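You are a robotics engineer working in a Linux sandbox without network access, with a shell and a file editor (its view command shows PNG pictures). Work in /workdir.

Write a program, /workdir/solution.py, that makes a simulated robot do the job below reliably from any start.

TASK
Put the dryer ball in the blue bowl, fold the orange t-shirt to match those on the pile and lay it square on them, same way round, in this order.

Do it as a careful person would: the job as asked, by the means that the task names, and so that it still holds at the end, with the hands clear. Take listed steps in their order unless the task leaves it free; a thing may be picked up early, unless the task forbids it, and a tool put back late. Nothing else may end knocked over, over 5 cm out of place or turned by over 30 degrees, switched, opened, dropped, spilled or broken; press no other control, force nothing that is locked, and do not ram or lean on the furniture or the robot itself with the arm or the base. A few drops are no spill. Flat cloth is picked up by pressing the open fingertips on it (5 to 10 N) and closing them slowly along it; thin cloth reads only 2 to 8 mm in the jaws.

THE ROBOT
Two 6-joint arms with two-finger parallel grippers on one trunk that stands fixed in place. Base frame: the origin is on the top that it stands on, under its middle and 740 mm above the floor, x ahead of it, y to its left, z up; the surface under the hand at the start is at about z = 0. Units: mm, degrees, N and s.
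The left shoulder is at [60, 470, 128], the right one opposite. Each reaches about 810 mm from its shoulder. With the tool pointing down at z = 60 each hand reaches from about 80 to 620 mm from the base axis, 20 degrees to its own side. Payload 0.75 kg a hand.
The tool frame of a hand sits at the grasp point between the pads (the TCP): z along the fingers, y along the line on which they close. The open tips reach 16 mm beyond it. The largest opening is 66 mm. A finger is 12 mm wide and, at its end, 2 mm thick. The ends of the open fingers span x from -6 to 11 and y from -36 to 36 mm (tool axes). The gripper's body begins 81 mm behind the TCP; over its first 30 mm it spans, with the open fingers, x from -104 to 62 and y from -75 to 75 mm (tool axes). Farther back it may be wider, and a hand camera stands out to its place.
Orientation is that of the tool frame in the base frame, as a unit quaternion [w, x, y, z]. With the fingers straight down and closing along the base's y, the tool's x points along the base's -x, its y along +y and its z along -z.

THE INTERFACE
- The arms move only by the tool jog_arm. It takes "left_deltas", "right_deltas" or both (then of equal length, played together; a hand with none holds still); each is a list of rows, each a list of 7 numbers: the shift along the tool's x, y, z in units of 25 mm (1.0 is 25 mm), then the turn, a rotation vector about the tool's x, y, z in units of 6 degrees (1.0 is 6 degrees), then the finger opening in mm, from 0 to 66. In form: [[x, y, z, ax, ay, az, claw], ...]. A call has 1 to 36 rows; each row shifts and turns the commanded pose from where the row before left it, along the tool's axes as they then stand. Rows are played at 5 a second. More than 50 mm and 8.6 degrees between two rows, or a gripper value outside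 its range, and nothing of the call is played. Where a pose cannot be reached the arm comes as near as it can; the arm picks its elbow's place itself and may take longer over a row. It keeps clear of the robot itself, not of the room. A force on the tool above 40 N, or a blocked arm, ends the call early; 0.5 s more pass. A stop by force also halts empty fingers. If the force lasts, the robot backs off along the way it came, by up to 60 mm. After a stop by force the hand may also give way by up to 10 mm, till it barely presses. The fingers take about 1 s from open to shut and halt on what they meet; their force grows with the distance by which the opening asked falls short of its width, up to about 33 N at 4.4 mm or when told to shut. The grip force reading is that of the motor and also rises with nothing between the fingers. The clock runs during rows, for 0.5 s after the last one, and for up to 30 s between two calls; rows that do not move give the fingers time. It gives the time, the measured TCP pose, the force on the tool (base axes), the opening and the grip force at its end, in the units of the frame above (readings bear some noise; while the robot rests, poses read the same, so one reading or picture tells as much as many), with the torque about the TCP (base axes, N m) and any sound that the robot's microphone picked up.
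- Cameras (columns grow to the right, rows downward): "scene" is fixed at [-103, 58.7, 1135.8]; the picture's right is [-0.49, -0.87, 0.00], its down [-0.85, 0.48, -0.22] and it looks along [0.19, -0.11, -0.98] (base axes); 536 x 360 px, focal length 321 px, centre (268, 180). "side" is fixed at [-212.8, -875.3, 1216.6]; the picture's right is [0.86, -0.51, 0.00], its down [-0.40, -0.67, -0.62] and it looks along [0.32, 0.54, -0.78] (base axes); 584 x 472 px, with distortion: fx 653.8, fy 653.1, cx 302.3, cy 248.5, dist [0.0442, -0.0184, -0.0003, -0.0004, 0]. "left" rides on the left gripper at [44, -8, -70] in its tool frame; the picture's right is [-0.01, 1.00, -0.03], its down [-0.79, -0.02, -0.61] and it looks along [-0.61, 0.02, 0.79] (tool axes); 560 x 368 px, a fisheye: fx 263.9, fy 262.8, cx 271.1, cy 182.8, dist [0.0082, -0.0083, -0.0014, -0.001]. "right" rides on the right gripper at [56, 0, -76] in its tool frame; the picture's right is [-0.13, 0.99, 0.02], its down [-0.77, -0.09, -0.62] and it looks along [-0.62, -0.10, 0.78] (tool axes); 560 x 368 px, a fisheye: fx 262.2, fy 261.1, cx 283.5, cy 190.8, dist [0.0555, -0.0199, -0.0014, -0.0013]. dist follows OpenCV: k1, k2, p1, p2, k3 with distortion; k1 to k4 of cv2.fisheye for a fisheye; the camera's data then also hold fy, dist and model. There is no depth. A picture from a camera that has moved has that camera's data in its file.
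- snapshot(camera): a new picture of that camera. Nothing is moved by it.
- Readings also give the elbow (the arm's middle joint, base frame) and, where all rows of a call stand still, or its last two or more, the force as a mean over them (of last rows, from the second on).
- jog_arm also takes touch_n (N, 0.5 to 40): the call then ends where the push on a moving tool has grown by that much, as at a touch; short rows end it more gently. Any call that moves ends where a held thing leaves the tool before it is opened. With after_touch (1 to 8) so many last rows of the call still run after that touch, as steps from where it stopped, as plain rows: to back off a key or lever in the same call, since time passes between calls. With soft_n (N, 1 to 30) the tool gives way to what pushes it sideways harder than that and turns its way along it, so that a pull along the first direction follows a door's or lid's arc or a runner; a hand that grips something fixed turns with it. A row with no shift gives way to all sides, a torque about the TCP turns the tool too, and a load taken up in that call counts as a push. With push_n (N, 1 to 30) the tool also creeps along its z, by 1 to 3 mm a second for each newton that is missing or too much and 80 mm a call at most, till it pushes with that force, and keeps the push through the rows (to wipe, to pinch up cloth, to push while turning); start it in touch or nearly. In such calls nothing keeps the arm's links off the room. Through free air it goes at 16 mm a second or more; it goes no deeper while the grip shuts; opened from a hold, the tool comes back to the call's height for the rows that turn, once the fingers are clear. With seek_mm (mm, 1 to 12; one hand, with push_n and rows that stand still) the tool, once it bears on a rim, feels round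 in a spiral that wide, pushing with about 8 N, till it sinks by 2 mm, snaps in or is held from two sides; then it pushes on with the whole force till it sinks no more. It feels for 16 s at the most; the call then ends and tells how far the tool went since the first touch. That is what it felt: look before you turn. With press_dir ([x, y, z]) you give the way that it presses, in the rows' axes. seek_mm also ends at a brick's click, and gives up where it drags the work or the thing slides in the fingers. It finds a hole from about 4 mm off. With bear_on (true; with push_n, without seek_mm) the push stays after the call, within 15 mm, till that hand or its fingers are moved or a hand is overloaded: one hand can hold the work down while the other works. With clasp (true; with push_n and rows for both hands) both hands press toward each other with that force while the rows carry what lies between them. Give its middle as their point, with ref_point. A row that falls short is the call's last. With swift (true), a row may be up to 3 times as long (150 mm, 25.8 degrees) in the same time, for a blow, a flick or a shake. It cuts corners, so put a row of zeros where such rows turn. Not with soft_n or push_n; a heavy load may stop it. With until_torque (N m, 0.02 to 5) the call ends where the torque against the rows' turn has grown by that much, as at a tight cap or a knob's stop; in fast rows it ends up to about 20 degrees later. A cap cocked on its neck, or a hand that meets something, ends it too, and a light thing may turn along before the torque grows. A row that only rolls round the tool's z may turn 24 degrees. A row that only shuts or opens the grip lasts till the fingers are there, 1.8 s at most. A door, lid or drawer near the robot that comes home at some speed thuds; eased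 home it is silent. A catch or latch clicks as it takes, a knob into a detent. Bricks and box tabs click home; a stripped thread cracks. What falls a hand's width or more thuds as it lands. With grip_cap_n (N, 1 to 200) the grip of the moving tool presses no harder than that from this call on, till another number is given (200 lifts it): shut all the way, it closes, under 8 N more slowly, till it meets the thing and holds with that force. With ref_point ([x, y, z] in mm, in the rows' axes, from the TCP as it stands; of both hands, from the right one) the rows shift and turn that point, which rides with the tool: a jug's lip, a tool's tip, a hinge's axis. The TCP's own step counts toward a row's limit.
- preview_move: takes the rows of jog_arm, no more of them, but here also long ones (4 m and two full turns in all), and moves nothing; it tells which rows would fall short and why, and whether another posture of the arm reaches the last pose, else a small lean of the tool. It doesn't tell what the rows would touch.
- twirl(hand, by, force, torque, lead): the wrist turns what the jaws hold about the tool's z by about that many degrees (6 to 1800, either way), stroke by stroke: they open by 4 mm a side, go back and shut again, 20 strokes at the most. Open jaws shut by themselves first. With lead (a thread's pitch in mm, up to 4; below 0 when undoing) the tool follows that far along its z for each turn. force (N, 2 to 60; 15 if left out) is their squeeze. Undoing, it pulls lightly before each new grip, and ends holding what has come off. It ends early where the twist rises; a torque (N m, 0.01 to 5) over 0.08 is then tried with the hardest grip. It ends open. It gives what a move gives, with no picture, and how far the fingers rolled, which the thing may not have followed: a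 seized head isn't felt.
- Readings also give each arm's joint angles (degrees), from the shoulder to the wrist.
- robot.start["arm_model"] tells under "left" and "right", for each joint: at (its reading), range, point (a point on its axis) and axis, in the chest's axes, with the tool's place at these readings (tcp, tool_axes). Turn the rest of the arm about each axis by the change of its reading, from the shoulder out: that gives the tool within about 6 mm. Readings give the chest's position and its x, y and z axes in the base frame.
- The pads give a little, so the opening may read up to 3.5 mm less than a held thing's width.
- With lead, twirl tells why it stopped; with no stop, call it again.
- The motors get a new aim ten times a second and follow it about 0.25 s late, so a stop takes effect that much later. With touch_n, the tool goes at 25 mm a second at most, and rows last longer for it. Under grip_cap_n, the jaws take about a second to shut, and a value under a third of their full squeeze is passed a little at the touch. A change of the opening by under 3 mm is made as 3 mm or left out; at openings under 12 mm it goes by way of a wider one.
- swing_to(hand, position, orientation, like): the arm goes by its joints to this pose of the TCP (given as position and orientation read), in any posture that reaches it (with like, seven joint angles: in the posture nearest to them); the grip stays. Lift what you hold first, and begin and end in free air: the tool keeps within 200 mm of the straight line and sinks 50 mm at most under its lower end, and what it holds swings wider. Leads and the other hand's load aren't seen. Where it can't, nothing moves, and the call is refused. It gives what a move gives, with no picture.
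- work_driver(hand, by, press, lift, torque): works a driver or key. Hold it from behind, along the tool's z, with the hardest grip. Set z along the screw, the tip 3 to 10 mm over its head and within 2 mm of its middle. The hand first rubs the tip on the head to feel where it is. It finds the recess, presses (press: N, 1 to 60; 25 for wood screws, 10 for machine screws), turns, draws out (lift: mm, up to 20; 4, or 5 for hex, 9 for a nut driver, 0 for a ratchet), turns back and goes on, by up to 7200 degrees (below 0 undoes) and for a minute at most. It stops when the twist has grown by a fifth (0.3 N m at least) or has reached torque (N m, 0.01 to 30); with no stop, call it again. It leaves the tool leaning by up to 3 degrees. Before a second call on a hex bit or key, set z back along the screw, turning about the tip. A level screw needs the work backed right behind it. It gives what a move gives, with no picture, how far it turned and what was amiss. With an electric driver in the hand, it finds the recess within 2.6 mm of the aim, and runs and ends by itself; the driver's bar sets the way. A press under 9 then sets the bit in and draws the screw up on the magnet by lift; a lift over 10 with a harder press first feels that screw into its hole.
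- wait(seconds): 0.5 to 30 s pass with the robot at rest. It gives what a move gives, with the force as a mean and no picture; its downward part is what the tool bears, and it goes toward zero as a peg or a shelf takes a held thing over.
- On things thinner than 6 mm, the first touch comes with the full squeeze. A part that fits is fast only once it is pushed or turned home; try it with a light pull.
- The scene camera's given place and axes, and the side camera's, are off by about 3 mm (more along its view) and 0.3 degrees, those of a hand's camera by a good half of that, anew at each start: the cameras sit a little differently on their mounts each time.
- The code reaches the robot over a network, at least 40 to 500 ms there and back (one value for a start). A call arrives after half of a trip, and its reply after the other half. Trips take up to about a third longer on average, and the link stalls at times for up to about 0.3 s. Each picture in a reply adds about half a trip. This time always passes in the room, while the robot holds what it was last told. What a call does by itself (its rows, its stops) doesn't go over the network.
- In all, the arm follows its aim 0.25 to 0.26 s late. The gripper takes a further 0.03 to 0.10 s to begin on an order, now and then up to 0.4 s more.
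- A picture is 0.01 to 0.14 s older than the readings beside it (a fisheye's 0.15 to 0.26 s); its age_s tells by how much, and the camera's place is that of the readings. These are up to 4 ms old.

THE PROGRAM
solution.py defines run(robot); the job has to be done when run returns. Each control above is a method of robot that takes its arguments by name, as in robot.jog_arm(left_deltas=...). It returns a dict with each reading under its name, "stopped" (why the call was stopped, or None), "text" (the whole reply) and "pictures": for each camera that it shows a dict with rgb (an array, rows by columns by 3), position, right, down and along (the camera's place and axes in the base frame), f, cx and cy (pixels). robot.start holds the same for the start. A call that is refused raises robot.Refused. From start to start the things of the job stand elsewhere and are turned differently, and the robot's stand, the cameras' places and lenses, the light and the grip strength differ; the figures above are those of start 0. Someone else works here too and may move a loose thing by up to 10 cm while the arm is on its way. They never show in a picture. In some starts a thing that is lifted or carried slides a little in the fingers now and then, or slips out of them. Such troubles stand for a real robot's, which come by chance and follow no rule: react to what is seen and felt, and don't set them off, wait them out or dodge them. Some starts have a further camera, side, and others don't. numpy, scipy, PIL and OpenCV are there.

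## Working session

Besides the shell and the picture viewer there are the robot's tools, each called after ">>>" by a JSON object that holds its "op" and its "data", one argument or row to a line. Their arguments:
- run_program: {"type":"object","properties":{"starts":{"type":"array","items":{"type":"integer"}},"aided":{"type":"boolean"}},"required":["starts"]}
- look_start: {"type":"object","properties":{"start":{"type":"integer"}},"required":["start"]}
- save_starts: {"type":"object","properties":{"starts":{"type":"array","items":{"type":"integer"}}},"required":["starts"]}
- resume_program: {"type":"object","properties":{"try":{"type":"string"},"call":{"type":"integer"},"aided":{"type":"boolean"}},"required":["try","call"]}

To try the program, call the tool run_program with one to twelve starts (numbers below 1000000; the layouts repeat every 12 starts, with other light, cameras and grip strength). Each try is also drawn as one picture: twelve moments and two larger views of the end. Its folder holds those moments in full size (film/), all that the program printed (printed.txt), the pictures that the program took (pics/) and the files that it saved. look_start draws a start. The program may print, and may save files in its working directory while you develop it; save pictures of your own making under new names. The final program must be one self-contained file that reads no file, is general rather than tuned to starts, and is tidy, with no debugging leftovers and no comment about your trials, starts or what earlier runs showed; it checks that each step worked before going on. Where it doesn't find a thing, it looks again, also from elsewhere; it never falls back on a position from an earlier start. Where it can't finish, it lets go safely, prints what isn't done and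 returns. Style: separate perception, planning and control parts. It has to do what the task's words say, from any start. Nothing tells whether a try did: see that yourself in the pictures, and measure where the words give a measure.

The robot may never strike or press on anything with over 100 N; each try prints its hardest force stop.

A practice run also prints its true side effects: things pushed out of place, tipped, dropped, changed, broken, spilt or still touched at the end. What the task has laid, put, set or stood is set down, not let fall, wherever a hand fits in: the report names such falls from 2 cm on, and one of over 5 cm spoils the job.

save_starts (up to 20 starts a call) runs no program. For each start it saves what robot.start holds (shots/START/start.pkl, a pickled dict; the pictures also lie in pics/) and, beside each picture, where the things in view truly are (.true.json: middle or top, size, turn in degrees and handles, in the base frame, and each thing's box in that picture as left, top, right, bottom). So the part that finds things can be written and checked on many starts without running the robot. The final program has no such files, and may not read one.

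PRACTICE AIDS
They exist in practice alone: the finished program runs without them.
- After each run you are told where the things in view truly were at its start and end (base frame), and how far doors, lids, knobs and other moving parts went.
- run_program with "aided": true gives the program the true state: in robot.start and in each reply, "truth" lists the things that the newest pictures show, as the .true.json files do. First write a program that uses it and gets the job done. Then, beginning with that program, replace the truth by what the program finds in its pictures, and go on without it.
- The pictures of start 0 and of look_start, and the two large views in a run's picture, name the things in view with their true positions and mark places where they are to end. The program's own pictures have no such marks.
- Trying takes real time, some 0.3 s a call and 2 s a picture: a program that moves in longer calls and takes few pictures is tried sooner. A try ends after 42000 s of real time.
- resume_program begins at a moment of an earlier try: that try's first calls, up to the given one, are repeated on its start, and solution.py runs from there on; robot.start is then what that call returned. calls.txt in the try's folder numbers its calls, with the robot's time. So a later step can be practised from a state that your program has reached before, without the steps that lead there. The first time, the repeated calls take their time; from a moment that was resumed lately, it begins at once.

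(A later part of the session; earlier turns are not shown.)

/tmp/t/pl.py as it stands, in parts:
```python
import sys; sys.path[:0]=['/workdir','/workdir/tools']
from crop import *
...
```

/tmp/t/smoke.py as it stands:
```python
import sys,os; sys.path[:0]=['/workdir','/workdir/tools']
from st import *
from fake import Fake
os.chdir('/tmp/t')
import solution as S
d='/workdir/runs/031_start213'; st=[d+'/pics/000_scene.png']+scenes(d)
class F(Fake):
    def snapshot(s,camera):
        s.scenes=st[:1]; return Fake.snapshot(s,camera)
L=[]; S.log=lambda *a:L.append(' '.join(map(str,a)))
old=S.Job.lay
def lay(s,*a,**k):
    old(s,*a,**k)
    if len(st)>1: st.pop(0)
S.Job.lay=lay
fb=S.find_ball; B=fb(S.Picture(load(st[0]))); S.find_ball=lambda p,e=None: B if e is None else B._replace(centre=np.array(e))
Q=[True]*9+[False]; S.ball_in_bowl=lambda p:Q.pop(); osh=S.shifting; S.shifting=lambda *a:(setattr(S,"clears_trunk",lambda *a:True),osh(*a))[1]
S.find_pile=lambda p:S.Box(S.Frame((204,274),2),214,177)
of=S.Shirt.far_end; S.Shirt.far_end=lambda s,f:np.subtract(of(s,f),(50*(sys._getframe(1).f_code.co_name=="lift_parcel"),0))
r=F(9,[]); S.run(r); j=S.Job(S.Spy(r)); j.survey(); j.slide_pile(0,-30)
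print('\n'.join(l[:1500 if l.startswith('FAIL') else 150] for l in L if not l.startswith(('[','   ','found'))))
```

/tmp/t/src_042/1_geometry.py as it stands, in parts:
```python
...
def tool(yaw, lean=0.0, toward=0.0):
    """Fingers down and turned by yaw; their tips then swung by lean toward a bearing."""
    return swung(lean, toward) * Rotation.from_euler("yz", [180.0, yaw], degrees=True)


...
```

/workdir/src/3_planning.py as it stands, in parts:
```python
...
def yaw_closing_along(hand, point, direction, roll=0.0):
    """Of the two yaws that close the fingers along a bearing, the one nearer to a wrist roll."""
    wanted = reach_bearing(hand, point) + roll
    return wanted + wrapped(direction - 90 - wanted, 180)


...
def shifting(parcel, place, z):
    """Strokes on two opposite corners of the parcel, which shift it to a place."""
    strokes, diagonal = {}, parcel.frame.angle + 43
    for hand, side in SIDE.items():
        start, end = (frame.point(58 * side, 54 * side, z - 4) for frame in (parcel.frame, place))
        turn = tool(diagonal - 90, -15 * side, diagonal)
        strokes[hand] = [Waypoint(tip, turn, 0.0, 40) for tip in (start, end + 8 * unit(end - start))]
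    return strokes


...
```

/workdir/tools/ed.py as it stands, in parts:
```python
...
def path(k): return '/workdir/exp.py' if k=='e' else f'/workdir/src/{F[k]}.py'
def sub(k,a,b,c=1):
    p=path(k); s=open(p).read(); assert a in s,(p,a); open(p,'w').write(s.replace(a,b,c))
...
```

```bash
cd /workdir; cat src/5_task.py
```

```text
# ======================================================================================
# The job
# ======================================================================================

LOOKOUTS = [(290, 330), (120, 200), (300, 60), (300, -360), (120, -200), (300, -60)]
BALL_GRIP, FULL_GRIP = 14, 200
BESIDE_BOWL = np.array([85.0, -40.0])
# Measuring raises ValueError where the cloth lacks the edge that a step looks for.
TROUBLES = (Setback, ValueError)


class Job:
    """The steps of the job; each one looks first and checks its result."""

    def __init__(self, robot):
        self.rig = Rig(robot)
        self.arms = self.rig.arms
        self.room = self.shirt = self.body = None
        self.pile_home = self.top_shirt = None
        self.handling = Handling({}, {})

    def attempt(self, name, step, tries):
        try:
            self.persist(step, tries)
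        except TROUBLES as trouble:
            print(f"Not done: {name} ({trouble}).")
            return False
        return True

    def persist(self, step, tries):
        """Try a step till it works. After each setback the hands set down what they hold."""
        for remaining in reversed(range(tries)):
            try:
                return step()
            except TROUBLES:
                self.free_hands()
                if not remaining:
                    raise

    def free_hands(self):
        for _ in range(3):
            holds = {hand: arm.goal for hand, arm in self.arms.items() if arm.holds}
            with_ball = [hand for hand in holds if self.arms[hand].width > 35]
            with suppress(*TROUBLES):
                if with_ball:
                    self.move_ball_to(with_ball[0], self.room.free_spot(Shirt([self.rig.picture("scene")])))
                elif holds:
                    self.lay(laying_back(self.handling, holds))
                return self.rig.park()
            self.rig.swing_aside()

    # ---- looking ---------------------------------------------------------------------

    def search(self, finder, name, side, colour=None):
        """Find a thing in the scene picture, else from above with the hands.

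        They look where its colour was glimpsed, or else all over the table, one side first.
        """
        self.rig.park()
        picture = self.rig.picture("scene")
        found = finder(picture)
        for lookout in sorted(LOOKOUTS, key=lambda spot: -side * spot[1]):
            if found is not None:
                break
            spot = colour and glimpse(picture, colour, PILE_TOP)
            spot = lookout if spot is None else spot
            hand = nearest_hand(spot)
            self.rig.travel({other: viewpoint(hand, spot) if other == hand else parked(other)
                             for other in HANDS})
            picture = self.rig.picture(hand)
            found = finder(picture)
        self.rig.park()
        if found is None:
            raise Setback(f"{name} was not found")
        return found

    def locate_pile(self):
        return self.search(find_pile, "the pile", 1, teal)

    def locate_stacked_shirt(self):
        return box_around(self.look_at_shirt(STACK_LEVEL).mask, self.room.pile.frame.angle)

    def locate_parcel(self):
        parcel = box_around(self.look_at_shirt(PARCEL_LEVEL).mask, self.body.frame.angle)
        if not (190 < parcel.length < 270 and 150 < parcel.width < 220):
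            raise Setback("the folded t-shirt does not have the size of those on the pile")
        return parcel

    def locate_ball(self, expected=None):
        return self.search(lambda picture: find_ball(picture, expected), "the dryer ball", 1)

    def look_at_shirt(self, z=CLOTH_LEVEL):
        """The shirt in the scene picture, filled in by the hand cameras where it is hidden."""
        self.rig.park()
        pictures = [self.rig.picture("scene")]
        shirt = Shirt(pictures, z)
        for lookout in LOOKOUTS:
            if shirt.area > 8000 and (len(shirt.cut_off) < 40 or len(pictures) > 2):
                self.shirt = shirt
                return shirt
            spot = np.median(shirt.cut_off, axis=0) if len(shirt.cut_off) >= 40 else lookout
            hand = nearest_hand(spot)
            self.rig.travel({hand: viewpoint(hand, np.clip(spot, (170, -400), (330, 400)))})
            pictures.append(self.rig.picture(hand, shirt.outline, z, spread=5.0))
            self.rig.park()
            shirt = Shirt(pictures, z)
        raise Setback("the orange t-shirt was not found")

    def survey(self):
        pile = self.locate_pile()
        bowl = self.search(find_bowl, "the blue bowl", -1, deep_blue)
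        self.room = Room(self.search(find_front_edge, "the table's edge", -1), bowl, pile)

    def get_bearings(self):
        self.rig.swing_aside()
        self.survey()
        self.pile_home = self.room.pile.frame
        spot = self.room.free_spot(self.look_at_shirt(), self.locate_ball())
        for hand in HANDS:
            self.rig.feel_table(hand, spot, tool(reach_bearing(hand, spot)))
            self.rig.park()

    # ---- the ball --------------------------------------------------------------------

    def ball_is_home(self):
        return self.search(ball_in_bowl, "the blue bowl", -1, deep_blue)

    def put_ball_in_bowl(self):
        if self.ball_is_home():
            return
        self.survey()
        bowl, shirt = self.room.bowl, self.look_at_shirt()
        hand = nearest_hand(bowl.centre)
        correction = self.sight_bowl(hand, bowl)
        ball = self.locate_ball()
        nearest = nearest_hand(ball.centre)
        if hand != nearest and reach(hand, ball.centre) > 540:
            spot = self.room.free_spot(shirt)
            self.pick_ball(nearest, ball)
            self.move_ball_to(nearest, spot)
            ball = self.locate_ball(spot)
        self.pick_ball(hand, ball)
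        self.carry_ball(hand, bowl.centre + BESIDE_BOWL)
        bowl = find_bowl(self.rig.picture("scene")) or bowl
        self.move_ball_to(hand, bowl.centre + correction)
        if not self.ball_is_home():
            raise Setback("the dryer ball did not end up in the bowl")

    def sight_bowl(self, hand, bowl):
        """How far the hand has to aim off the place where the scene camera shows the bowl."""
        yaw = reach_bearing(hand, bowl.centre)
        above = at_height(bowl.centre - 40 * heading(yaw), 85)
        self.rig.travel({hand: Waypoint(above, tool(yaw), WIDE_OPEN)})
        correction = (find_bowl(self.rig.picture(hand)) or bowl).centre - bowl.centre
        self.rig.park()
        return correction if np.linalg.norm(correction) < 35 else np.zeros(2)

    def pick_ball(self, hand, ball):
        arm = self.arms[hand]
        for _ in range(4):
            turn = ball_turn(hand, ball, self.shirt, self.room)
            self.rig.travel({hand: Waypoint(at_height(ball.centre, 72), turn, WIDE_OPEN)}, 95)
            ball = find_ball(self.rig.picture(hand), ball.centre)
            if ball is None:
                raise Setback("the dryer ball is no longer where it was")
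            if np.linalg.norm(ball.centre - arm.tip[:2]) < 20:
                break
        spot = ball.centre - arm.lag
        self.rig.move({hand: [Waypoint(at_height(spot, 62), speed=50),
                              Waypoint(at_height(spot, ball.radius - 16), speed=70)]})
        self.rig.move({hand: [Waypoint(opening=0.0)] * 2}, grip_cap_n=BALL_GRIP)
        if arm.width < 40:
            raise Setback("the fingers missed the dryer ball")

    def carry_ball(self, hand, spot):
        goal = Waypoint(at_height(spot, 70), tool(reach_bearing(hand, spot)), speed=130)
        self.rig.travel({hand: goal}, 100)
        if self.arms[hand].width < 35:
            raise Setback("the dryer ball slipped out")

    def move_ball_to(self, hand, spot):
        arm = self.arms[hand]
        self.carry_ball(hand, spot)
        self.rig.press({hand: at_height(spot, 13)}, force=8.0)
        if arm.tip[2] > 36:
            raise Setback("the dryer ball met something on its way down")
        self.rig.move({hand: [Waypoint(opening=WIDE_OPEN)] * 2}, grip_cap_n=FULL_GRIP)
        self.rig.move({hand: [Waypoint(arm.goal.tip + 60 * UP, speed=80)]})

    # ---- handling cloth --------------------------------------------------------------

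    def take(self, plan, z=CLOTH_LEVEL, spread=2.5):
        """Look at the shirt, plan a handling and pinch the cloth for it; after a miss, farther in."""
        for effort in range(5):
            shirt = self.look_at_shirt(min(z, PARCEL_LEVEL))
            self.handling = handling = plan(shirt, min(6 * effort, 15))
            self.rig.travel({hand: grip[0]._replace(tip=grip[0].tip + (z + 36) * UP)
                             for hand, grip in handling.grips.items()})
            if has_moved(self.rig.picture("scene"), orange, min(z, PARCEL_LEVEL), shirt.mask):
                self.follow_shirt()
                continue
            for hand in handling.grips:
                self.rig.picture(hand, shirt.outline, z, spread)
            with suppress(Setback):
                self.rig.pinch(handling.grips, 9.0)
                if all(self.arms[hand].holds for hand in handling.grips):
                    return handling
            self.rig.let_go(handling.grips)
        raise Setback("the fingers did not catch the cloth")

    def follow_shirt(self):
        """The shirt has moved: shift the frame of its body along with it."""
        if self.body:
            before, after = Frame(self.shirt.middle, 0), Frame(self.look_at_shirt().middle, 0)
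            self.body = self.body._replace(frame=self.body.frame.carried(before, after))

    def carry(self, paths):
        self.rig.move(paths)
        if not all(self.arms[hand].holds for hand in paths):
            raise Slip("the cloth slipped out of the fingers")
        return {hand: path[-1] for hand, path in paths.items()}

    def lay(self, paths):
        self.rig.move(paths)
        self.rig.let_go(paths)

    def handle(self, plan, *sight):
        self.lay(self.take(plan, *sight).paths)

    # ---- folding ---------------------------------------------------------------------

    def spread_shirt(self):
        """Bring the shirt to lie flat and face down, with its hem toward the robot."""
        self.make_room()
        for _ in range(7):
            shirt = self.look_at_shirt()
            self.body = body = fit_body(shirt.outline)
            if body is None or body.match < 0.6:
                self.handle(lambda *cloth: stretching(*cloth, self.room), 20, 8)
            elif not lies_spread(shirt, body):
                self.handle(lambda *cloth: spreading(*cloth, self.body, self.room))
            else:
                self.rig.stroke(flattening(body))
                self.body = fit_body(self.look_at_shirt().outline) or body
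                return
        raise Setback("the t-shirt could not be spread out")

    def fold_side(self, hand):
        for _ in range(5):
            shirt = self.look_at_shirt()
            if shirt.half_width(self.body.frame, 320, SIDE[hand]) > 135:
                self.handle(lambda *cloth: sleeve_fold(*cloth, self.body, hand, self.room))
            elif flares(shirt, self.body, SIDE[hand]):
                self.handle(lambda *cloth: corner_fold(*cloth, self.body, hand, self.room), 5, 4)
            else:
                return
        raise Setback(f"the t-shirt's {hand} side did not stay folded")

    def fold_sides(self):
        for hand in HANDS:
            self.fold_side(hand)

    def clear_hem(self):
        """Draw the strip ahead till the fingers fit between its hem and the trunk."""
        for _ in range(4):
            shirt = self.look_at_shirt()
            grips = drawing_in(shirt, 0, self.body, self.rig.fits).grips
            if all(self.rig.fits(hand, grip[0]) for hand, grip in grips.items()):
                return
            strip = box_around(shirt.mask, self.body.frame.angle)
            self.rig.stroke(shifting(strip, strip.frame.moved(12), 2 * CLOTH_LEVEL))
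            self.follow_shirt()
        raise Setback("the t-shirt's hem lies too close to the trunk")

    def fold_in_half(self):
        """Lay the hem over toward the collar, which is looked for while the hem is held up."""
        if box_around(self.look_at_shirt().mask, self.body.frame.angle).length > 300:
            self.clear_hem()
            handling = self.take(lambda *cloth: drawing_in(*cloth, self.body, self.rig.fits), 6, 4)
            frame = self.shirt.centre_line(self.body.frame, 30, 330)
            self.carry(handling.paths)
            pictures = [self.rig.picture(camera) for camera in ("scene", *HANDS)]
            self.lay(half_fold(handling.grips, frame.moved(*Shirt(pictures).far_end(frame))))
        self.locate_parcel()

    # ---- the pile --------------------------------------------------------------------

    def track_pile(self):
        """Look how far the pile is from home. Once covered, it has moved as the shirt on top has."""
        if self.top_shirt is None:
            pile = self.locate_pile()
        else:
            pile, before, self.top_shirt = self.room.pile, self.top_shirt, self.locate_stacked_shirt()
            pile = pile._replace(frame=pile.frame.carried(before.frame, self.top_shirt.frame))
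        self.room = self.room.with_pile(pile)
        return self.pile_home.to_local(pile.frame.origin)[1]

    def slide_pile(self, shift, goal):
        first, *rest = sliding(self.room.pile, shift, goal)
        self.rig.travel({"left": first}, 130)
        self.rig.feel_table("left", first.tip, first.turn)
        self.rig.move({"left": [first, *rest]})
        self.rig.travel({"left": parked("left")}, 140)

    def make_room(self):
        self.survey()
        distance = self.room.slide_for_room()
        if distance:
            shift = self.track_pile()
            self.slide_pile(shift, shift + distance)
            self.track_pile()

    def bring_pile_in_reach(self, parcel, hang):
        """Gives how far beyond its place on the pile the hands can then take the parcel."""
        reaches = self.arms["right"].command_for
        for least in (24, 16, 8, 0):
            shift = self.track_pile()
            beyond = reach_beyond(self.room.pile, parcel, hang, reaches)
            if beyond >= least:
                return min(beyond, 34)
            goal = slide_for_reach(self.room.pile, shift, parcel, hang, reaches)
            parcel = self.locate_parcel()
            place = making_way(parcel, hang, self.room.with_pile(slid(self.room.pile, shift, goal)))
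            if np.linalg.norm(place.origin - parcel.frame.origin) > 15:
                self.rig.stroke(shifting(parcel, place, PARCEL_LEVEL))
                self.rig.park()
            self.slide_pile(shift, goal)
        raise Setback("the pile could not be brought within reach")

    def put_pile_back(self):
        for tolerance in (18, 18, 25, 35):
            shift = self.track_pile()
            if abs(shift) < tolerance:
                return
            self.slide_pile(shift, 0)
        raise Setback("the pile did not slide back")

    def lift_parcel(self, parcel, hang, inset):
        """Lift the parcel and give the hands' holds.

        If its lower half stays behind, or the pile is moved meanwhile, lay it back and give None.
        """
        pile = teal(from_above(self.rig.picture("scene"), PILE_TOP)[0])
        handling = self.take(lambda cloth, deeper: lifting(cloth, deeper + inset, parcel, hang),
                             PARCEL_LEVEL, 4)
        parcel = box_around(self.shirt.mask, parcel.frame.angle)
        holds = self.carry(handling.paths)
        picture = self.rig.picture("scene")
        whole = Shirt([picture], PARCEL_LEVEL).far_end(parcel.frame)[0] < parcel.length / 2 - 12
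        if whole and not has_moved(picture, teal, PILE_TOP, pile):
            return holds
        self.lay(laying_back(handling, holds))
        return None

    def stack(self):
        for inset in (0, 8, 16):
            parcel = self.locate_parcel()
            hang = parcel.length - HEM_SHORT - 15 - inset
            beyond = self.bring_pile_in_reach(parcel, hang)
            holds = self.lift_parcel(parcel, hang, inset)
            if holds:
                break
        else:
            raise Setback("the folded t-shirt could not be lifted whole")
        holds = self.carry(stacking(holds, parcel, hang, self.room.pile, beyond))
        with suppress(Setback):
            self.rig.catch_up(self.room.pile.frame.along)
        self.rig.let_go(HANDS)
        with suppress(Setback):
            self.rig.stroke(smoothing(holds))
        parcel = self.persist(self.locate_stacked_shirt, 2)
        if self.room.pile.distance(parcel.frame.origin) > -30:
            raise Setback("the t-shirt did not stay on the pile")
        self.top_shirt = parcel

    def square_up(self):
        """Shift the folded shirt if it lies off the pile's middle, and check how it lies."""
        pile = self.room.pile
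        for _ in range(3):
            if np.abs(pile.frame.to_local(self.top_shirt.frame.origin)).max() < 16:
                break
            self.rig.stroke(shifting(self.top_shirt, pile.frame, STACK_LEVEL))
            self.top_shirt = self.locate_stacked_shirt()
        if not shows_front(self.shirt, self.top_shirt):
            raise Setback("the folded t-shirt does not lie the same way round as the others")
        if np.abs(pile.frame.turned_in(self.top_shirt.corners() - pile.grown(PILE_RIM).corners())).max() > 25:
            raise Setback("the folded t-shirt's edges do not match the pile's")


def run(robot):
    job = Job(robot)
    steps = [("finding the things on the table", job.get_bearings, 2),
             ("putting the dryer ball in the blue bowl", job.put_ball_in_bowl, 5),
             ("spreading the t-shirt out", job.spread_shirt, 2),
             ("folding the t-shirt's sides in", job.fold_sides, 3),
             ("folding the t-shirt in half", job.fold_in_half, 3),
             ("laying the t-shirt on the pile", job.stack, 3),
             ("squaring the t-shirt up on the pile", job.square_up, 1)]
    while steps and job.attempt(*steps[0]):
        del steps[0]
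    for name, _, _ in steps[1:]:
        print(f"Not done: {name}.")
    if job.pile_home:
        job.attempt("leaving the pile in its place", job.put_pile_back, 2)
```

```bash
cd /workdir; grep -n -A10 '^def shifting' /tmp/t/src_042/3_planning.py; cat src/1_geometry.py
```

```text
414:def shifting(parcel, place, z):
415-    """Strokes on two opposite corners of the parcel, which shift it to a place."""
416-    strokes = {}
417-    for hand, side in SIDE.items():
418-        start, end = (frame.point(58 * side, 54 * side, z - 4) for frame in (parcel.frame, place))
419-        turn = tool(reach_bearing(hand, start))
420-        strokes[hand] = [Waypoint(tip, turn, 0.0, 40) for tip in (start, end + 8 * unit(end - start))]
421-    return strokes
422-
423-
424-def slid(pile, first, last):
"""Put the dryer ball in the bowl, then spread, fold and stack the orange t-shirt.

Lengths are in mm and angles in degrees. Places are given in the world frame: the base frame
as the scene camera sees it, with the table top at z = 0.
"""
from collections import namedtuple
from contextlib import suppress
from itertools import product, takewhile

import cv2
import numpy as np
from scipy import ndimage
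from scipy.spatial import cKDTree
from scipy.spatial.transform import Rotation

# ======================================================================================
# Geometry
# ======================================================================================

HANDS = ("left", "right")
SIDE = {"left": 1, "right": -1}
SHOULDER = {"left": np.array([60.0, 470.0, 128.0]), "right": np.array([60.0, -470.0, 128.0])}
UPPER_ARM, FOREARM, WRIST_TO_TIP = 305.9, 300.0, 215.7
TCP_TO_TIP = np.array([0.0, 0.0, 16.0])
UP = np.array([0.0, 0.0, 1.0])
TRUNK_RADIUS = 55.0


class Setback(Exception):
    """A step did not go as planned."""


def unit(vector):
    return np.asarray(vector, float) / max(np.linalg.norm(vector), 1e-9)


def heading(angle):
    return np.array([np.cos(np.radians(angle)), np.sin(np.radians(angle))])


def bearing(vector):
    return float(np.degrees(np.arctan2(vector[1], vector[0])))


def wrapped(angle, period=360.0):
    return (angle + period / 2) % period - period / 2


def at_height(point, z):
    return np.array([point[0], point[1], z], float)


def swung(lean, toward):
    """The rotation that swings downward fingertips by an angle toward a bearing."""
    x, y = heading(toward)
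    return Rotation.from_rotvec([lean * y, -lean * x, 0.0], degrees=True)


def tool(yaw, lean=0.0, toward=0.0):
    """Fingers down and turned by yaw; their tips then swung by lean toward a bearing."""
    return swung(lean, toward) * Rotation.from_euler("yz", [180.0, yaw], degrees=True)


def yaw_of(turn):
    x, y, _, _ = turn.as_quat()
    return wrapped(-2 * np.degrees(np.arctan2(x, y)))


def reach(hand, points):
    return np.linalg.norm(np.asarray(points)[..., :2] - SHOULDER[hand][:2], axis=-1)


def reach_bearing(hand, point):
    return bearing(np.asarray(point)[:2] - SHOULDER[hand][:2])


class Frame:
    """A place and a direction on the table, with coordinates along it and to its left."""

    def __init__(self, origin, angle):
        self.origin = np.array(origin[:2], float)
        self.angle = float(wrapped(angle))
        self.along, self.across = heading(angle), heading(angle + 90)

    def point(self, along, across, z=0.0):
        return at_height(self.origin + along * self.along + across * self.across, z)

    def moved(self, along, across=0.0):
        return Frame(self.point(along, across), self.angle)

    def carried(self, before, after):
        """This frame, carried along by a thing that has moved from one frame to another."""
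        return Frame(after.to_world(before.to_local(self.origin)), self.angle + after.angle - before.angle)

    def to_world(self, points):
        return self.origin + np.asarray(points, float) @ np.array([self.along, self.across])

    def to_local(self, points):
        return self.turned_in(np.asarray(points, float)[..., :2] - self.origin)

    def turned_in(self, vectors):
        return vectors @ np.array([self.along, self.across]).T


class Round(namedtuple("Round", "centre radius")):
    def distance(self, points):
        return np.linalg.norm(np.asarray(points)[..., :2] - self.centre, axis=-1) - self.radius


class Box(namedtuple("Box", "frame length width")):
    def distance(self, points):
        beyond = np.abs(self.frame.to_local(points)) - [self.length / 2, self.width / 2]
        return np.linalg.norm(np.maximum(beyond, 0), axis=-1) + np.minimum(beyond.max(axis=-1), 0)

    def grown(self, margin):
        return Box(self.frame, self.length + 2 * margin, self.width + 2 * margin)

    def corners(self):
        return self.frame.to_world(np.array(list(product((-0.5, 0.5), repeat=2))) * self[1:])


ARM_FEET = [Box(Frame((5, 470 * side), 0), 320, 220) for side in SIDE.values()]


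class Posture:
    """The elbow-up posture of an arm for a pose of its fingertips."""

    def __init__(self, hand, tip, turn):
        _, closing, fingers = turn.as_matrix().T
        shoulder = SHOULDER[hand]
        wrist = np.asarray(tip, float) - WRIST_TO_TIP * fingers
        span = wrist - shoulder
        self.stretch = float(np.linalg.norm(span))
        length = min(self.stretch, UPPER_ARM + FOREARM - 0.1)
        rise = np.arctan2(span[2], np.hypot(span[0], span[1]))
        upper = rise + np.arccos((UPPER_ARM**2 + length**2 - FOREARM**2) / (2 * UPPER_ARM * length))
        outward = unit(at_height(span, 0))
        hinge = np.cross(UP, outward)
        elbow = shoulder + UPPER_ARM * (np.cos(upper) * outward + np.sin(upper) * UP)
        forearm = unit(wrist - elbow)
        wrist_hinge = unit(np.cross(forearm, fingers))
        self.upper_arm_rise = np.degrees(upper)
        self.wrist_bend = np.degrees(np.arccos(np.clip(forearm @ fingers, -1, 1)))
        self.bent_down = np.cross(forearm, fingers) @ hinge > -0.15
        self.roll = np.degrees(np.arctan2(np.cross(wrist_hinge, closing) @ fingers,
                                          wrist_hinge @ closing))
        self.axes = np.array([UP, hinge, hinge, forearm, wrist_hinge, fingers])
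        self.pivots = np.array([shoulder, shoulder, elbow, wrist, wrist, wrist])

    def feasible(self):
        return (self.stretch < 595 and self.upper_arm_rise > 10 and self.bent_down
                and 20 < self.wrist_bend < 123 and abs(self.roll) < 172)

    def twists(self):
        """The hand's twist (turn, shift) for an offset of each joint and of the arm's foot."""
        return np.block([[self.axes.T, np.zeros((3, 3))],
                         [np.cross(self.pivots, self.axes).T, np.eye(3)]])


class Picture:
    """An image together with the model of the camera that took it."""

    def __init__(self, data):
        self.rgb = np.asarray(data["rgb"], np.float32)
        self.position = np.array(data["position"], float)
        self.axes = np.array([data["right"], data["down"], data["along"]], float)
        self.focal = np.array([data["f"], data.get("fy", data["f"])], float)
        self.centre = np.array([data["cx"], data["cy"]], float) - 0.5
        self.fisheye = data.get("model") == "fisheye"
        self.dist = np.array(data.get("dist", np.zeros(5)), float)

    def displace(self, spin, shift):
        self.position = self.position + shift + np.cross(spin, self.position)
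        self.axes = Rotation.from_rotvec(spin).apply(self.axes)

    def project(self, points):
        """Pixels of the points; far outside the image for those that the lens does not show."""
        x, y, z = np.moveaxis((np.asarray(points, float) - self.position) @ self.axes.T, -1, 0)
        k = self.dist
        radius = np.maximum(np.hypot(x, y), 1e-9)
        angle = np.arctan2(radius, z)
        if self.fisheye:
            scale = angle * np.polyval([*k[3::-1], 1.0], angle**2) / radius
            a, b = x * scale, y * scale
        else:
            x, y = x / np.maximum(z, 1.0), y / np.maximum(z, 1.0)
            r2 = x * x + y * y
            scale = 1 + r2 * (k[0] + r2 * (k[1] + r2 * k[4]))
            a = x * scale + 2 * k[2] * x * y + k[3] * (r2 + 2 * x * x)
            b = y * scale + 2 * k[3] * x * y + k[2] * (r2 + 2 * y * y)
        pixels = np.stack([a, b], -1) * self.focal + self.centre
        return np.where((angle < 0.98)[..., None], pixels, -1e4)

    def shows(self, pixels, margin=2):
        size = np.array(self.rgb.shape[1::-1])
        return np.all((pixels >= margin) & (pixels <= size - 1 - margin), axis=-1)

    def rays(self, pixels):
        points = ((np.asarray(pixels, float) - self.centre) / self.focal).reshape(-1, 1, 2)
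        undistort = cv2.fisheye.undistortPoints if self.fisheye else cv2.undistortPoints
        flat = undistort(points, np.eye(3), self.dist).reshape(-1, 2)
        rays = np.column_stack([flat, np.ones(len(flat))]) @ self.axes
        return rays / np.linalg.norm(rays, axis=1, keepdims=True)
```

```bash
cd /workdir; cat > /tmp/t/e1.py <<'E'
import sys; sys.path.insert(0,'/workdir/tools')
from ed import *
sub('p',"turn = tool(diagonal - 90, -15 * side, diagonal)","turn = tool(yaw_closing_along(hand, start, diagonal, -30), -15 * side, diagonal)")
E
cat tools/ed.py; python /tmp/t/e1.py; grep -n 'diagonal' src/3_planning.py; ./mk; python /tmp/t/pl.py > /tmp/t/pl.out; grep -c FAIL /tmp/t/pl.out; grep -o 'sm\[.*' /tmp/t/pl.out; cd tools; python /tmp/t/smoke.py | grep -c FAIL
```

```text
import os
F={'g':'1_geometry','q':'2_perception','p':'3_planning','c':'4_control','t':'5_task','x':'x_debug'}
def path(k): return '/workdir/exp.py' if k=='e' else f'/workdir/src/{F[k]}.py'
def sub(k,a,b,c=1):
    p=path(k); s=open(p).read(); assert a in s,(p,a); open(p,'w').write(s.replace(a,b,c))
def between(k,a,b,new):
    p=path(k); s=open(p).read(); i=s.index(a); j=s.index(b,i+1) if b else len(s); open(p,'w').write(s[:i]+new+s[j:])
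425:    strokes, diagonal = {}, parcel.frame.angle + 43
428:        turn = tool(yaw_closing_along(hand, start, diagonal, -30), -15 * side, diagonal)
unused ['START']
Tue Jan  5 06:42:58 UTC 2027
0
sm[38,54][38,46] sh[14,53][14,59] 0 dr[15,15][15,15]
sm[35,38][35,38] sh[14,34][14,40] 0 dr[15,15][15,15]
sm[33,48][33,42] sh[14,48][14,52] 0 dr[15,15][15,15]
sm[32,38][32,38] sh[15,21][14,25] 0 dr[15,15][15,15]
sm[29,48][28,42] sh[14,46][14,52] 0 dr[15,15][15,15]
sm[35,50][35,42] sh[14,48][14,54] 0 dr[15,15][15,15]
sm[38,42][38,38] sh[14,39][14,43] 0 dr[15,15][15,15]
sm[38,48][38,42] sh[14,47][14,53] 0 dr[15,15][15,15]
sm[31,58][31,50] sh[14,57][14,65] 0 dr[15,15][15,15]
sm[18,38][18,38] sh[14,31][14,37] 0 dr[15,15][15,15]
sm[28,52][28,46] sh[14,51][14,57] 0 dr[15,15][15,15]
sm[36,38][36,38] sh[14,26][14,32] 7 dr[15,15][15,15]
sm[31,38][31,38] sh[15,17][15,23] 0 dr[15,15][15,15]
0
```

>>> {"op": "run_program", "data": {
  "starts": [300,301,302,303,304,305,306,307,308,309,310,311]
}}

```text
start 300: the program ran to its end; ended at 384 s after 243 calls; force stops 0; side effects: none; picture: runs/043_start300/film.png
truly, at the start (base frame, mm): dryer ball middle [100.0, 258.0, 27.0], turned 71.0 degrees; blue bowl top [272.0, -494.0, 3.0], turned 97.0 degrees; orange t-shirt middle [270.0, -110.0, 20.0], its own corners (two of the hem, then the upper outer ends) [[311.0, -108.0, 2.0], [319.0, -85.0, 1.0], [238.0, -19.0, 1.0], [392.0, -172.0, 1.0]], the middle of its top edge [281.0, -158.0, 1.0], 28% lying open; enamel bowl middle [272.0, -494.0, 19.0], turned 97.0 degrees; folded t-shirt middle [336.0, 383.0, 51.0], turned 91.0 degrees; folded t-shirt middle [328.0, 375.0, 30.0], turned 92.0 degrees; folded t-shirt middle [334.0, 384.0, 10.0], turned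 89.0 degrees
truly, at the end (base frame, mm): dryer ball middle [262.0, -497.0, 31.0], turned -18.0 degrees; blue bowl top [272.0, -494.0, 3.0], turned 97.0 degrees; orange t-shirt middle [343.0, 378.0, 77.0], its own corners (two of the hem, then the upper outer ends) [[277.0, 338.0, 70.0], [272.0, 390.0, 68.0], [330.0, 321.0, 76.0], [317.0, 427.0, 71.0]], the middle of its top edge [222.0, 350.0, 63.0], 27% lying open; folded t-shirt middle [316.0, 382.0, 51.0], turned 98.0 degrees; enamel bowl middle [272.0, -494.0, 19.0], turned 97.0 degrees; folded t-shirt middle [323.0, 368.0, 30.0], turned 95.0 degrees; folded t-shirt middle [328.0, 374.0, 10.0], turned 93.0 degrees; side brush middle [265.0, 832.0, 41.0], turned 88.0 degrees; side brush middle [105.0, 838.0, 41.0], turned 88.0 degrees

start 301: the program ran to its end; ended at 364 s after 235 calls; force stops 0; side effects: none; picture: runs/043_start301/film.png
truly, at the start (base frame, mm): dryer ball middle [56.0, 200.0, 26.0], turned -123.0 degrees; blue bowl top [237.0, -402.0, 3.0], turned 83.0 degrees; orange t-shirt middle [157.0, -86.0, 20.0], its own corners (two of the hem, then the upper outer ends) [[199.0, -91.0, 2.0], [209.0, -69.0, 0.0], [139.0, 8.0, 0.0], [269.0, -166.0, 1.0]], the middle of its top edge [161.0, -135.0, 0.0], 28% lying open; enamel bowl middle [237.0, -402.0, 20.0], turned 83.0 degrees; folded t-shirt middle [291.0, 293.0, 51.0], turned 96.0 degrees; folded t-shirt middle [285.0, 283.0, 30.0], turned 97.0 degrees; folded t-shirt middle [289.0, 289.0, 9.0], turned 95.0 degrees
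truly, at the end (base frame, mm): dryer ball middle [242.0, -404.0, 30.0], turned -131.0 degrees; blue bowl top [237.0, -402.0, 3.0], turned 83.0 degrees; orange t-shirt middle [303.0, 288.0, 75.0], its own corners (two of the hem, then the upper outer ends) [[230.0, 268.0, 70.0], [229.0, 283.0, 69.0], [289.0, 255.0, 74.0], [262.0, 313.0, 71.0]], the middle of its top edge [204.0, 288.0, 63.0], 26% lying open; enamel bowl middle [237.0, -402.0, 20.0], turned 83.0 degrees; folded t-shirt middle [294.0, 290.0, 51.0], turned 97.0 degrees; folded t-shirt middle [288.0, 281.0, 30.0], turned 98.0 degrees; folded t-shirt middle [291.0, 284.0, 9.0], turned 95.0 degrees; side brush middle [284.0, 767.0, 39.0], turned 84.0 degrees; side brush middle [125.0, 784.0, 39.0], turned 84.0 degrees

start 302: the program ran to its end; ended at 386 s after 255 calls; force stops 0; side effects: none; picture: runs/043_start302/film.png
truly, at the start (base frame, mm): dryer ball middle [105.0, 292.0, 21.0], turned 118.0 degrees; blue bowl top [294.0, -416.0, -2.0], turned 52.0 degrees; orange t-shirt middle [205.0, -49.0, 15.0], its own corners (two of the hem, then the upper outer ends) [[239.0, -72.0, -4.0], [259.0, -58.0, -4.0], [233.0, 43.0, -5.0], [267.0, -171.0, -4.0]], the middle of its top edge [185.0, -94.0, -5.0], 29% lying open; folded t-shirt middle [301.0, 358.0, 46.0], turned 93.0 degrees; folded t-shirt middle [294.0, 351.0, 25.0], turned 95.0 degrees; enamel bowl middle [294.0, -416.0, 13.0], turned 52.0 degrees; folded t-shirt middle [300.0, 360.0, 4.0], turned 92.0 degrees
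truly, at the end (base frame, mm): dryer ball middle [293.0, -413.0, 25.0], turned 42.0 degrees; blue bowl top [294.0, -416.0, -2.0], turned 52.0 degrees; orange t-shirt middle [313.0, 345.0, 70.0], its own corners (two of the hem, then the upper outer ends) [[241.0, 329.0, 60.0], [237.0, 373.0, 68.0], [308.0, 341.0, 78.0], [252.0, 312.0, 73.0]], the middle of its top edge [233.0, 330.0, 58.0], 26% lying open; folded t-shirt middle [287.0, 358.0, 46.0], turned 103.0 degrees; enamel bowl middle [294.0, -416.0, 13.0], turned 52.0 degrees; folded t-shirt middle [296.0, 348.0, 25.0], turned 104.0 degrees; folded t-shirt middle [300.0, 353.0, 4.0], turned 102.0 degrees; side brush middle [196.0, 818.0, 36.0], turned 92.0 degrees

start 303: the program ran to its end; ended at 386 s after 232 calls; force stops 0; side effects: none; picture: runs/043_start303/film.png
truly, at the start (base frame, mm): dryer ball middle [18.0, 328.0, 21.0], turned -59.0 degrees; blue bowl top [158.0, -292.0, 0.0], turned 103.0 degrees; orange t-shirt middle [242.0, -38.0, 17.0], its own corners (two of the hem, then the upper outer ends) [[281.0, -51.0, -1.0], [296.0, -32.0, -2.0], [244.0, 59.0, -3.0], [334.0, -139.0, -2.0]], the middle of its top edge [235.0, -86.0, -3.0], 29% lying open; folded t-shirt middle [233.0, 254.0, 48.0], turned 107.0 degrees; folded t-shirt middle [229.0, 243.0, 27.0], turned 108.0 degrees; folded t-shirt middle [232.0, 250.0, 6.0], turned 105.0 degrees; enamel bowl middle [158.0, -292.0, 17.0], turned 103.0 degrees
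truly, at the end (base frame, mm): dryer ball middle [158.0, -291.0, 25.0], turned -93.0 degrees; blue bowl top [158.0, -292.0, 0.0], turned 103.0 degrees; orange t-shirt middle [242.0, 238.0, 72.0], its own corners (two of the hem, then the upper outer ends) [[173.0, 199.0, 68.0], [178.0, 265.0, 68.0], [204.0, 276.0, 85.0], [187.0, 236.0, 76.0]], the middle of its top edge [126.0, 222.0, 60.0], 29% lying open; folded t-shirt middle [231.0, 235.0, 48.0], turned 99.0 degrees; enamel bowl middle [158.0, -292.0, 17.0], turned 103.0 degrees; folded t-shirt middle [228.0, 239.0, 27.0], turned 98.0 degrees; folded t-shirt middle [235.0, 249.0, 6.0], turned 95.0 degrees; side brush middle [139.0, 863.0, 34.0], turned 95.0 degrees

start 304: the program ran to its end; ended at 349 s after 232 calls; force stops 0; side effects: none; picture: runs/043_start304/film.png
truly, at the start (base frame, mm): dryer ball middle [73.0, 311.0, 24.0], turned 72.0 degrees; blue bowl top [357.0, -252.0, 4.0], turned 75.0 degrees; orange t-shirt middle [249.0, 45.0, 21.0], its own corners (two of the hem, then the upper outer ends) [[280.0, 17.0, 2.0], [301.0, 28.0, 1.0], [290.0, 132.0, 1.0], [293.0, -85.0, 2.0]], the middle of its top edge [224.0, 3.0, 1.0], 28% lying open; folded t-shirt middle [284.0, 332.0, 52.0], turned 89.0 degrees; folded t-shirt middle [276.0, 326.0, 31.0], turned 90.0 degrees; folded t-shirt middle [283.0, 334.0, 10.0], turned 88.0 degrees; enamel bowl middle [357.0, -252.0, 20.0], turned 75.0 degrees
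truly, at the end (base frame, mm): dryer ball middle [352.0, -250.0, 28.0], turned 45.0 degrees; blue bowl top [357.0, -251.0, 4.0], turned 75.0 degrees; orange t-shirt middle [292.0, 324.0, 75.0], its own corners (two of the hem, then the upper outer ends) [[221.0, 315.0, 74.0], [219.0, 349.0, 68.0], [273.0, 308.0, 94.0], [242.0, 307.0, 83.0]], the middle of its top edge [181.0, 327.0, 64.0], 27% lying open; folded t-shirt middle [281.0, 333.0, 52.0], turned 90.0 degrees; folded t-shirt middle [277.0, 326.0, 31.0], turned 89.0 degrees; folded t-shirt middle [284.0, 331.0, 10.0], turned 86.0 degrees; enamel bowl middle [357.0, -251.0, 20.0], turned 75.0 degrees

start 305: the program ran to its end; ended at 348 s after 230 calls; force stops 0; side effects: none; picture: runs/043_start305/film.png
truly, at the start (base frame, mm): dryer ball middle [72.0, 268.0, 24.0], turned 17.0 degrees; blue bowl top [266.0, -323.0, 2.0], turned 69.0 degrees; orange t-shirt middle [296.0, -90.0, 18.0], its own corners (two of the hem, then the upper outer ends) [[328.0, -117.0, 0.0], [349.0, -104.0, -1.0], [333.0, -1.0, -1.0], [346.0, -218.0, -1.0]], the middle of its top edge [272.0, -133.0, -1.0], 29% lying open; folded t-shirt middle [307.0, 313.0, 50.0], turned 84.0 degrees; folded t-shirt middle [301.0, 312.0, 28.0], turned 85.0 degrees; enamel bowl middle [266.0, -323.0, 17.0], turned 69.0 degrees; folded t-shirt middle [308.0, 320.0, 8.0], turned 82.0 degrees
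truly, at the end (base frame, mm): dryer ball middle [260.0, -325.0, 27.0], turned -27.0 degrees; blue bowl top [266.0, -323.0, 2.0], turned 69.0 degrees; orange t-shirt middle [319.0, 307.0, 73.0], its own corners (two of the hem, then the upper outer ends) [[258.0, 310.0, 74.0], [244.0, 360.0, 65.0], [326.0, 299.0, 80.0], [266.0, 306.0, 79.0]], the middle of its top edge [208.0, 325.0, 63.0], 28% lying open; folded t-shirt middle [305.0, 312.0, 50.0], turned 88.0 degrees; folded t-shirt middle [303.0, 309.0, 28.0], turned 87.0 degrees; folded t-shirt middle [309.0, 314.0, 8.0], turned 84.0 degrees; enamel bowl middle [266.0, -323.0, 17.0], turned 69.0 degrees; side brush middle [228.0, 833.0, 35.0], turned 89.0 degrees

start 306: the program ran to its end; ended at 348 s after 230 calls; force stops 0; side effects: none; picture: runs/043_start306/film.png
truly, at the start (base frame, mm): dryer ball middle [23.0, 187.0, 17.0], turned -88.0 degrees; blue bowl top [364.0, -310.0, -6.0], turned 94.0 degrees; orange t-shirt middle [180.0, -134.0, 11.0], its own corners (two of the hem, then the upper outer ends) [[211.0, -162.0, -7.0], [232.0, -150.0, -8.0], [219.0, -46.0, -9.0], [226.0, -264.0, -8.0]], the middle of its top edge [155.0, -177.0, -8.0], 28% lying open; enamel bowl middle [364.0, -310.0, 11.0], turned 94.0 degrees; folded t-shirt middle [313.0, 358.0, 42.0], turned 102.0 degrees; folded t-shirt middle [307.0, 350.0, 21.0], turned 103.0 degrees; folded t-shirt middle [311.0, 355.0, 0.0], turned 100.0 degrees
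truly, at the end (base frame, mm): dryer ball middle [359.0, -304.0, 21.0], turned -118.0 degrees; blue bowl top [364.0, -306.0, -6.0], turned 99.0 degrees; orange t-shirt middle [316.0, 349.0, 66.0], its own corners (two of the hem, then the upper outer ends) [[256.0, 307.0, 57.0], [239.0, 346.0, 67.0], [290.0, 317.0, 73.0], [276.0, 361.0, 72.0]], the middle of its top edge [218.0, 330.0, 54.0], 26% lying open; folded t-shirt middle [312.0, 355.0, 42.0], turned 102.0 degrees; folded t-shirt middle [307.0, 348.0, 21.0], turned 104.0 degrees; folded t-shirt middle [311.0, 349.0, 0.0], turned 101.0 degrees; enamel bowl middle [364.0, -306.0, 11.0], turned 99.0 degrees; side brush middle [273.0, 803.0, 33.0], turned 87.0 degrees; side brush middle [114.0, 812.0, 33.0], turned 87.0 degrees

start 307: the program ran to its end; ended at 449 s after 243 calls; force stops 0; side effects: none; picture: runs/043_start307/film.png
truly, at the start (base frame, mm): dryer ball middle [33.0, 269.0, 16.0], turned -140.0 degrees; blue bowl top [150.0, -222.0, -6.0], turned 103.0 degrees; orange t-shirt middle [242.0, 55.0, 11.0], its own corners (two of the hem, then the upper outer ends) [[281.0, 40.0, -7.0], [297.0, 59.0, -8.0], [248.0, 151.0, -9.0], [330.0, -50.0, -8.0]], the middle of its top edge [233.0, 7.0, -8.0], 29% lying open; folded t-shirt middle [318.0, 385.0, 42.0], turned 100.0 degrees; enamel bowl middle [150.0, -222.0, 9.0], turned 103.0 degrees; folded t-shirt middle [312.0, 374.0, 21.0], turned 101.0 degrees; folded t-shirt middle [316.0, 382.0, 0.0], turned 98.0 degrees
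truly, at the end (base frame, mm): dryer ball middle [141.0, -222.0, 20.0], turned -137.0 degrees; blue bowl top [150.0, -222.0, -6.0], turned 103.0 degrees; orange t-shirt middle [316.0, 377.0, 65.0], its own corners (two of the hem, then the upper outer ends) [[243.0, 347.0, 62.0], [247.0, 377.0, 62.0], [294.0, 360.0, 74.0], [261.0, 377.0, 71.0]], the middle of its top edge [202.0, 350.0, 51.0], 29% lying open; folded t-shirt middle [316.0, 382.0, 42.0], turned 102.0 degrees; folded t-shirt middle [311.0, 372.0, 21.0], turned 104.0 degrees; folded t-shirt middle [316.0, 375.0, 0.0], turned 102.0 degrees; enamel bowl middle [150.0, -222.0, 9.0], turned 103.0 degrees

start 308: the program ran to its end; ended at 341 s after 231 calls; force stops 0; side effects: none; picture: runs/043_start308/film.png
truly, at the start (base frame, mm): dryer ball middle [11.0, 204.0, 25.0], turned -77.0 degrees; blue bowl top [224.0, -253.0, 3.0], turned 101.0 degrees; orange t-shirt middle [243.0, 22.0, 20.0], its own corners (two of the hem, then the upper outer ends) [[284.0, 13.0, 1.0], [297.0, 34.0, 0.0], [236.0, 118.0, 0.0], [346.0, -69.0, 1.0]], the middle of its top edge [242.0, -27.0, 0.0], 29% lying open; enamel bowl middle [224.0, -253.0, 19.0], turned 101.0 degrees; folded t-shirt middle [305.0, 393.0, 51.0], turned 89.0 degrees; folded t-shirt middle [297.0, 386.0, 30.0], turned 90.0 degrees; folded t-shirt middle [305.0, 394.0, 9.0], turned 88.0 degrees
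truly, at the end (base frame, mm): dryer ball middle [209.0, -252.0, 29.0], turned -81.0 degrees; blue bowl top [220.0, -251.0, 3.0], turned 102.0 degrees; orange t-shirt middle [302.0, 386.0, 75.0], its own corners (two of the hem, then the upper outer ends) [[229.0, 377.0, 69.0], [232.0, 410.0, 70.0], [266.0, 327.0, 77.0], [275.0, 454.0, 71.0]], the middle of its top edge [187.0, 387.0, 59.0], 26% lying open; folded t-shirt middle [306.0, 391.0, 51.0], turned 89.0 degrees; folded t-shirt middle [298.0, 385.0, 30.0], turned 90.0 degrees; folded t-shirt middle [305.0, 389.0, 9.0], turned 88.0 degrees; enamel bowl middle [220.0, -251.0, 19.0], turned 102.0 degrees; side brush middle [245.0, 907.0, 40.0], turned 88.0 degrees

start 309: the program ran to its end; ended at 310 s after 206 calls; force stops 0; side effects: none; picture: runs/043_start309/film.png
truly, at the start (base frame, mm): dryer ball middle [-4.0, 279.0, 23.0], turned 82.0 degrees; blue bowl top [240.0, -349.0, 2.0], turned 61.0 degrees; orange t-shirt middle [230.0, 13.0, 19.0], its own corners (two of the hem, then the upper outer ends) [[270.0, 0.0, 1.0], [285.0, 20.0, -1.0], [231.0, 109.0, -1.0], [325.0, -87.0, 0.0]], the middle of its top edge [225.0, -36.0, -1.0], 29% lying open; folded t-shirt middle [204.0, 274.0, 50.0], turned 92.0 degrees; enamel bowl middle [240.0, -349.0, 18.0], turned 61.0 degrees; folded t-shirt middle [196.0, 268.0, 29.0], turned 93.0 degrees; folded t-shirt middle [204.0, 277.0, 8.0], turned 90.0 degrees
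truly, at the end (base frame, mm): dryer ball middle [237.0, -352.0, 27.0], turned 9.0 degrees; blue bowl top [240.0, -349.0, 2.0], turned 61.0 degrees; orange t-shirt middle [219.0, 267.0, 74.0], its own corners (two of the hem, then the upper outer ends) [[167.0, 256.0, 64.0], [153.0, 299.0, 64.0], [196.0, 231.0, 79.0], [165.0, 254.0, 79.0]], the middle of its top edge [137.0, 270.0, 62.0], 26% lying open; enamel bowl middle [240.0, -349.0, 18.0], turned 61.0 degrees; folded t-shirt middle [204.0, 274.0, 50.0], turned 92.0 degrees; folded t-shirt middle [196.0, 268.0, 29.0], turned 93.0 degrees; folded t-shirt middle [204.0, 277.0, 8.0], turned 90.0 degrees; side brush middle [192.0, 840.0, 39.0], turned 91.0 degrees

start 310: the program ran to its end; ended at 302 s after 202 calls; force stops 0; side effects: none; picture: runs/043_start310/film.png
truly, at the start (base frame, mm): dryer ball middle [-5.0, 331.0, 19.0], turned 40.0 degrees; blue bowl top [257.0, -308.0, -2.0], turned 53.0 degrees; orange t-shirt middle [179.0, -21.0, 15.0], its own corners (two of the hem, then the upper outer ends) [[221.0, -27.0, -3.0], [232.0, -6.0, -4.0], [165.0, 74.0, -5.0], [289.0, -104.0, -4.0]], the middle of its top edge [182.0, -70.0, -4.0], 29% lying open; folded t-shirt middle [281.0, 317.0, 46.0], turned 80.0 degrees; folded t-shirt middle [275.0, 320.0, 25.0], turned 81.0 degrees; folded t-shirt middle [282.0, 324.0, 4.0], turned 79.0 degrees; enamel bowl middle [257.0, -308.0, 15.0], turned 53.0 degrees
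truly, at the end (base frame, mm): dryer ball middle [253.0, -310.0, 23.0], turned 61.0 degrees; blue bowl top [257.0, -308.0, -2.0], turned 53.0 degrees; orange t-shirt middle [283.0, 306.0, 71.0], its own corners (two of the hem, then the upper outer ends) [[200.0, 290.0, 69.0], [213.0, 312.0, 65.0], [267.0, 256.0, 77.0], [254.0, 346.0, 66.0]], the middle of its top edge [169.0, 320.0, 58.0], 26% lying open; folded t-shirt middle [281.0, 317.0, 46.0], turned 80.0 degrees; folded t-shirt middle [275.0, 320.0, 25.0], turned 81.0 degrees; folded t-shirt middle [282.0, 324.0, 4.0], turned 79.0 degrees; enamel bowl middle [257.0, -308.0, 15.0], turned 53.0 degrees; side brush middle [211.0, 829.0, 36.0], turned 90.0 degrees

start 311: the program ran to its end; ended at 442 s after 249 calls; force stops 0; side effects: none; picture: runs/043_start311/film.png
truly, at the start (base frame, mm): dryer ball middle [52.0, 163.0, 23.0], turned 119.0 degrees; blue bowl top [221.0, -325.0, 0.0], turned 64.0 degrees; orange t-shirt middle [160.0, -83.0, 17.0], its own corners (two of the hem, then the upper outer ends) [[192.0, -110.0, -1.0], [213.0, -98.0, -3.0], [197.0, 6.0, -3.0], [210.0, -211.0, -2.0]], the middle of its top edge [136.0, -127.0, -3.0], 29% lying open; enamel bowl middle [221.0, -325.0, 17.0], turned 64.0 degrees; folded t-shirt middle [272.0, 296.0, 48.0], turned 105.0 degrees; folded t-shirt middle [267.0, 287.0, 27.0], turned 106.0 degrees; folded t-shirt middle [271.0, 292.0, 6.0], turned 104.0 degrees
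truly, at the end (base frame, mm): dryer ball middle [219.0, -316.0, 27.0], turned 133.0 degrees; blue bowl top [222.0, -322.0, 0.0], turned 68.0 degrees; orange t-shirt middle [274.0, 282.0, 72.0], its own corners (two of the hem, then the upper outer ends) [[190.0, 257.0, 69.0], [197.0, 265.0, 68.0], [276.0, 226.0, 73.0], [240.0, 346.0, 67.0]], the middle of its top edge [162.0, 267.0, 60.0], 25% lying open; folded t-shirt middle [269.0, 292.0, 48.0], turned 105.0 degrees; folded t-shirt middle [267.0, 281.0, 27.0], turned 106.0 degrees; enamel bowl middle [222.0, -322.0, 17.0], turned 68.0 degrees; side brush middle [192.0, 838.0, 34.0], turned 91.0 degrees
```

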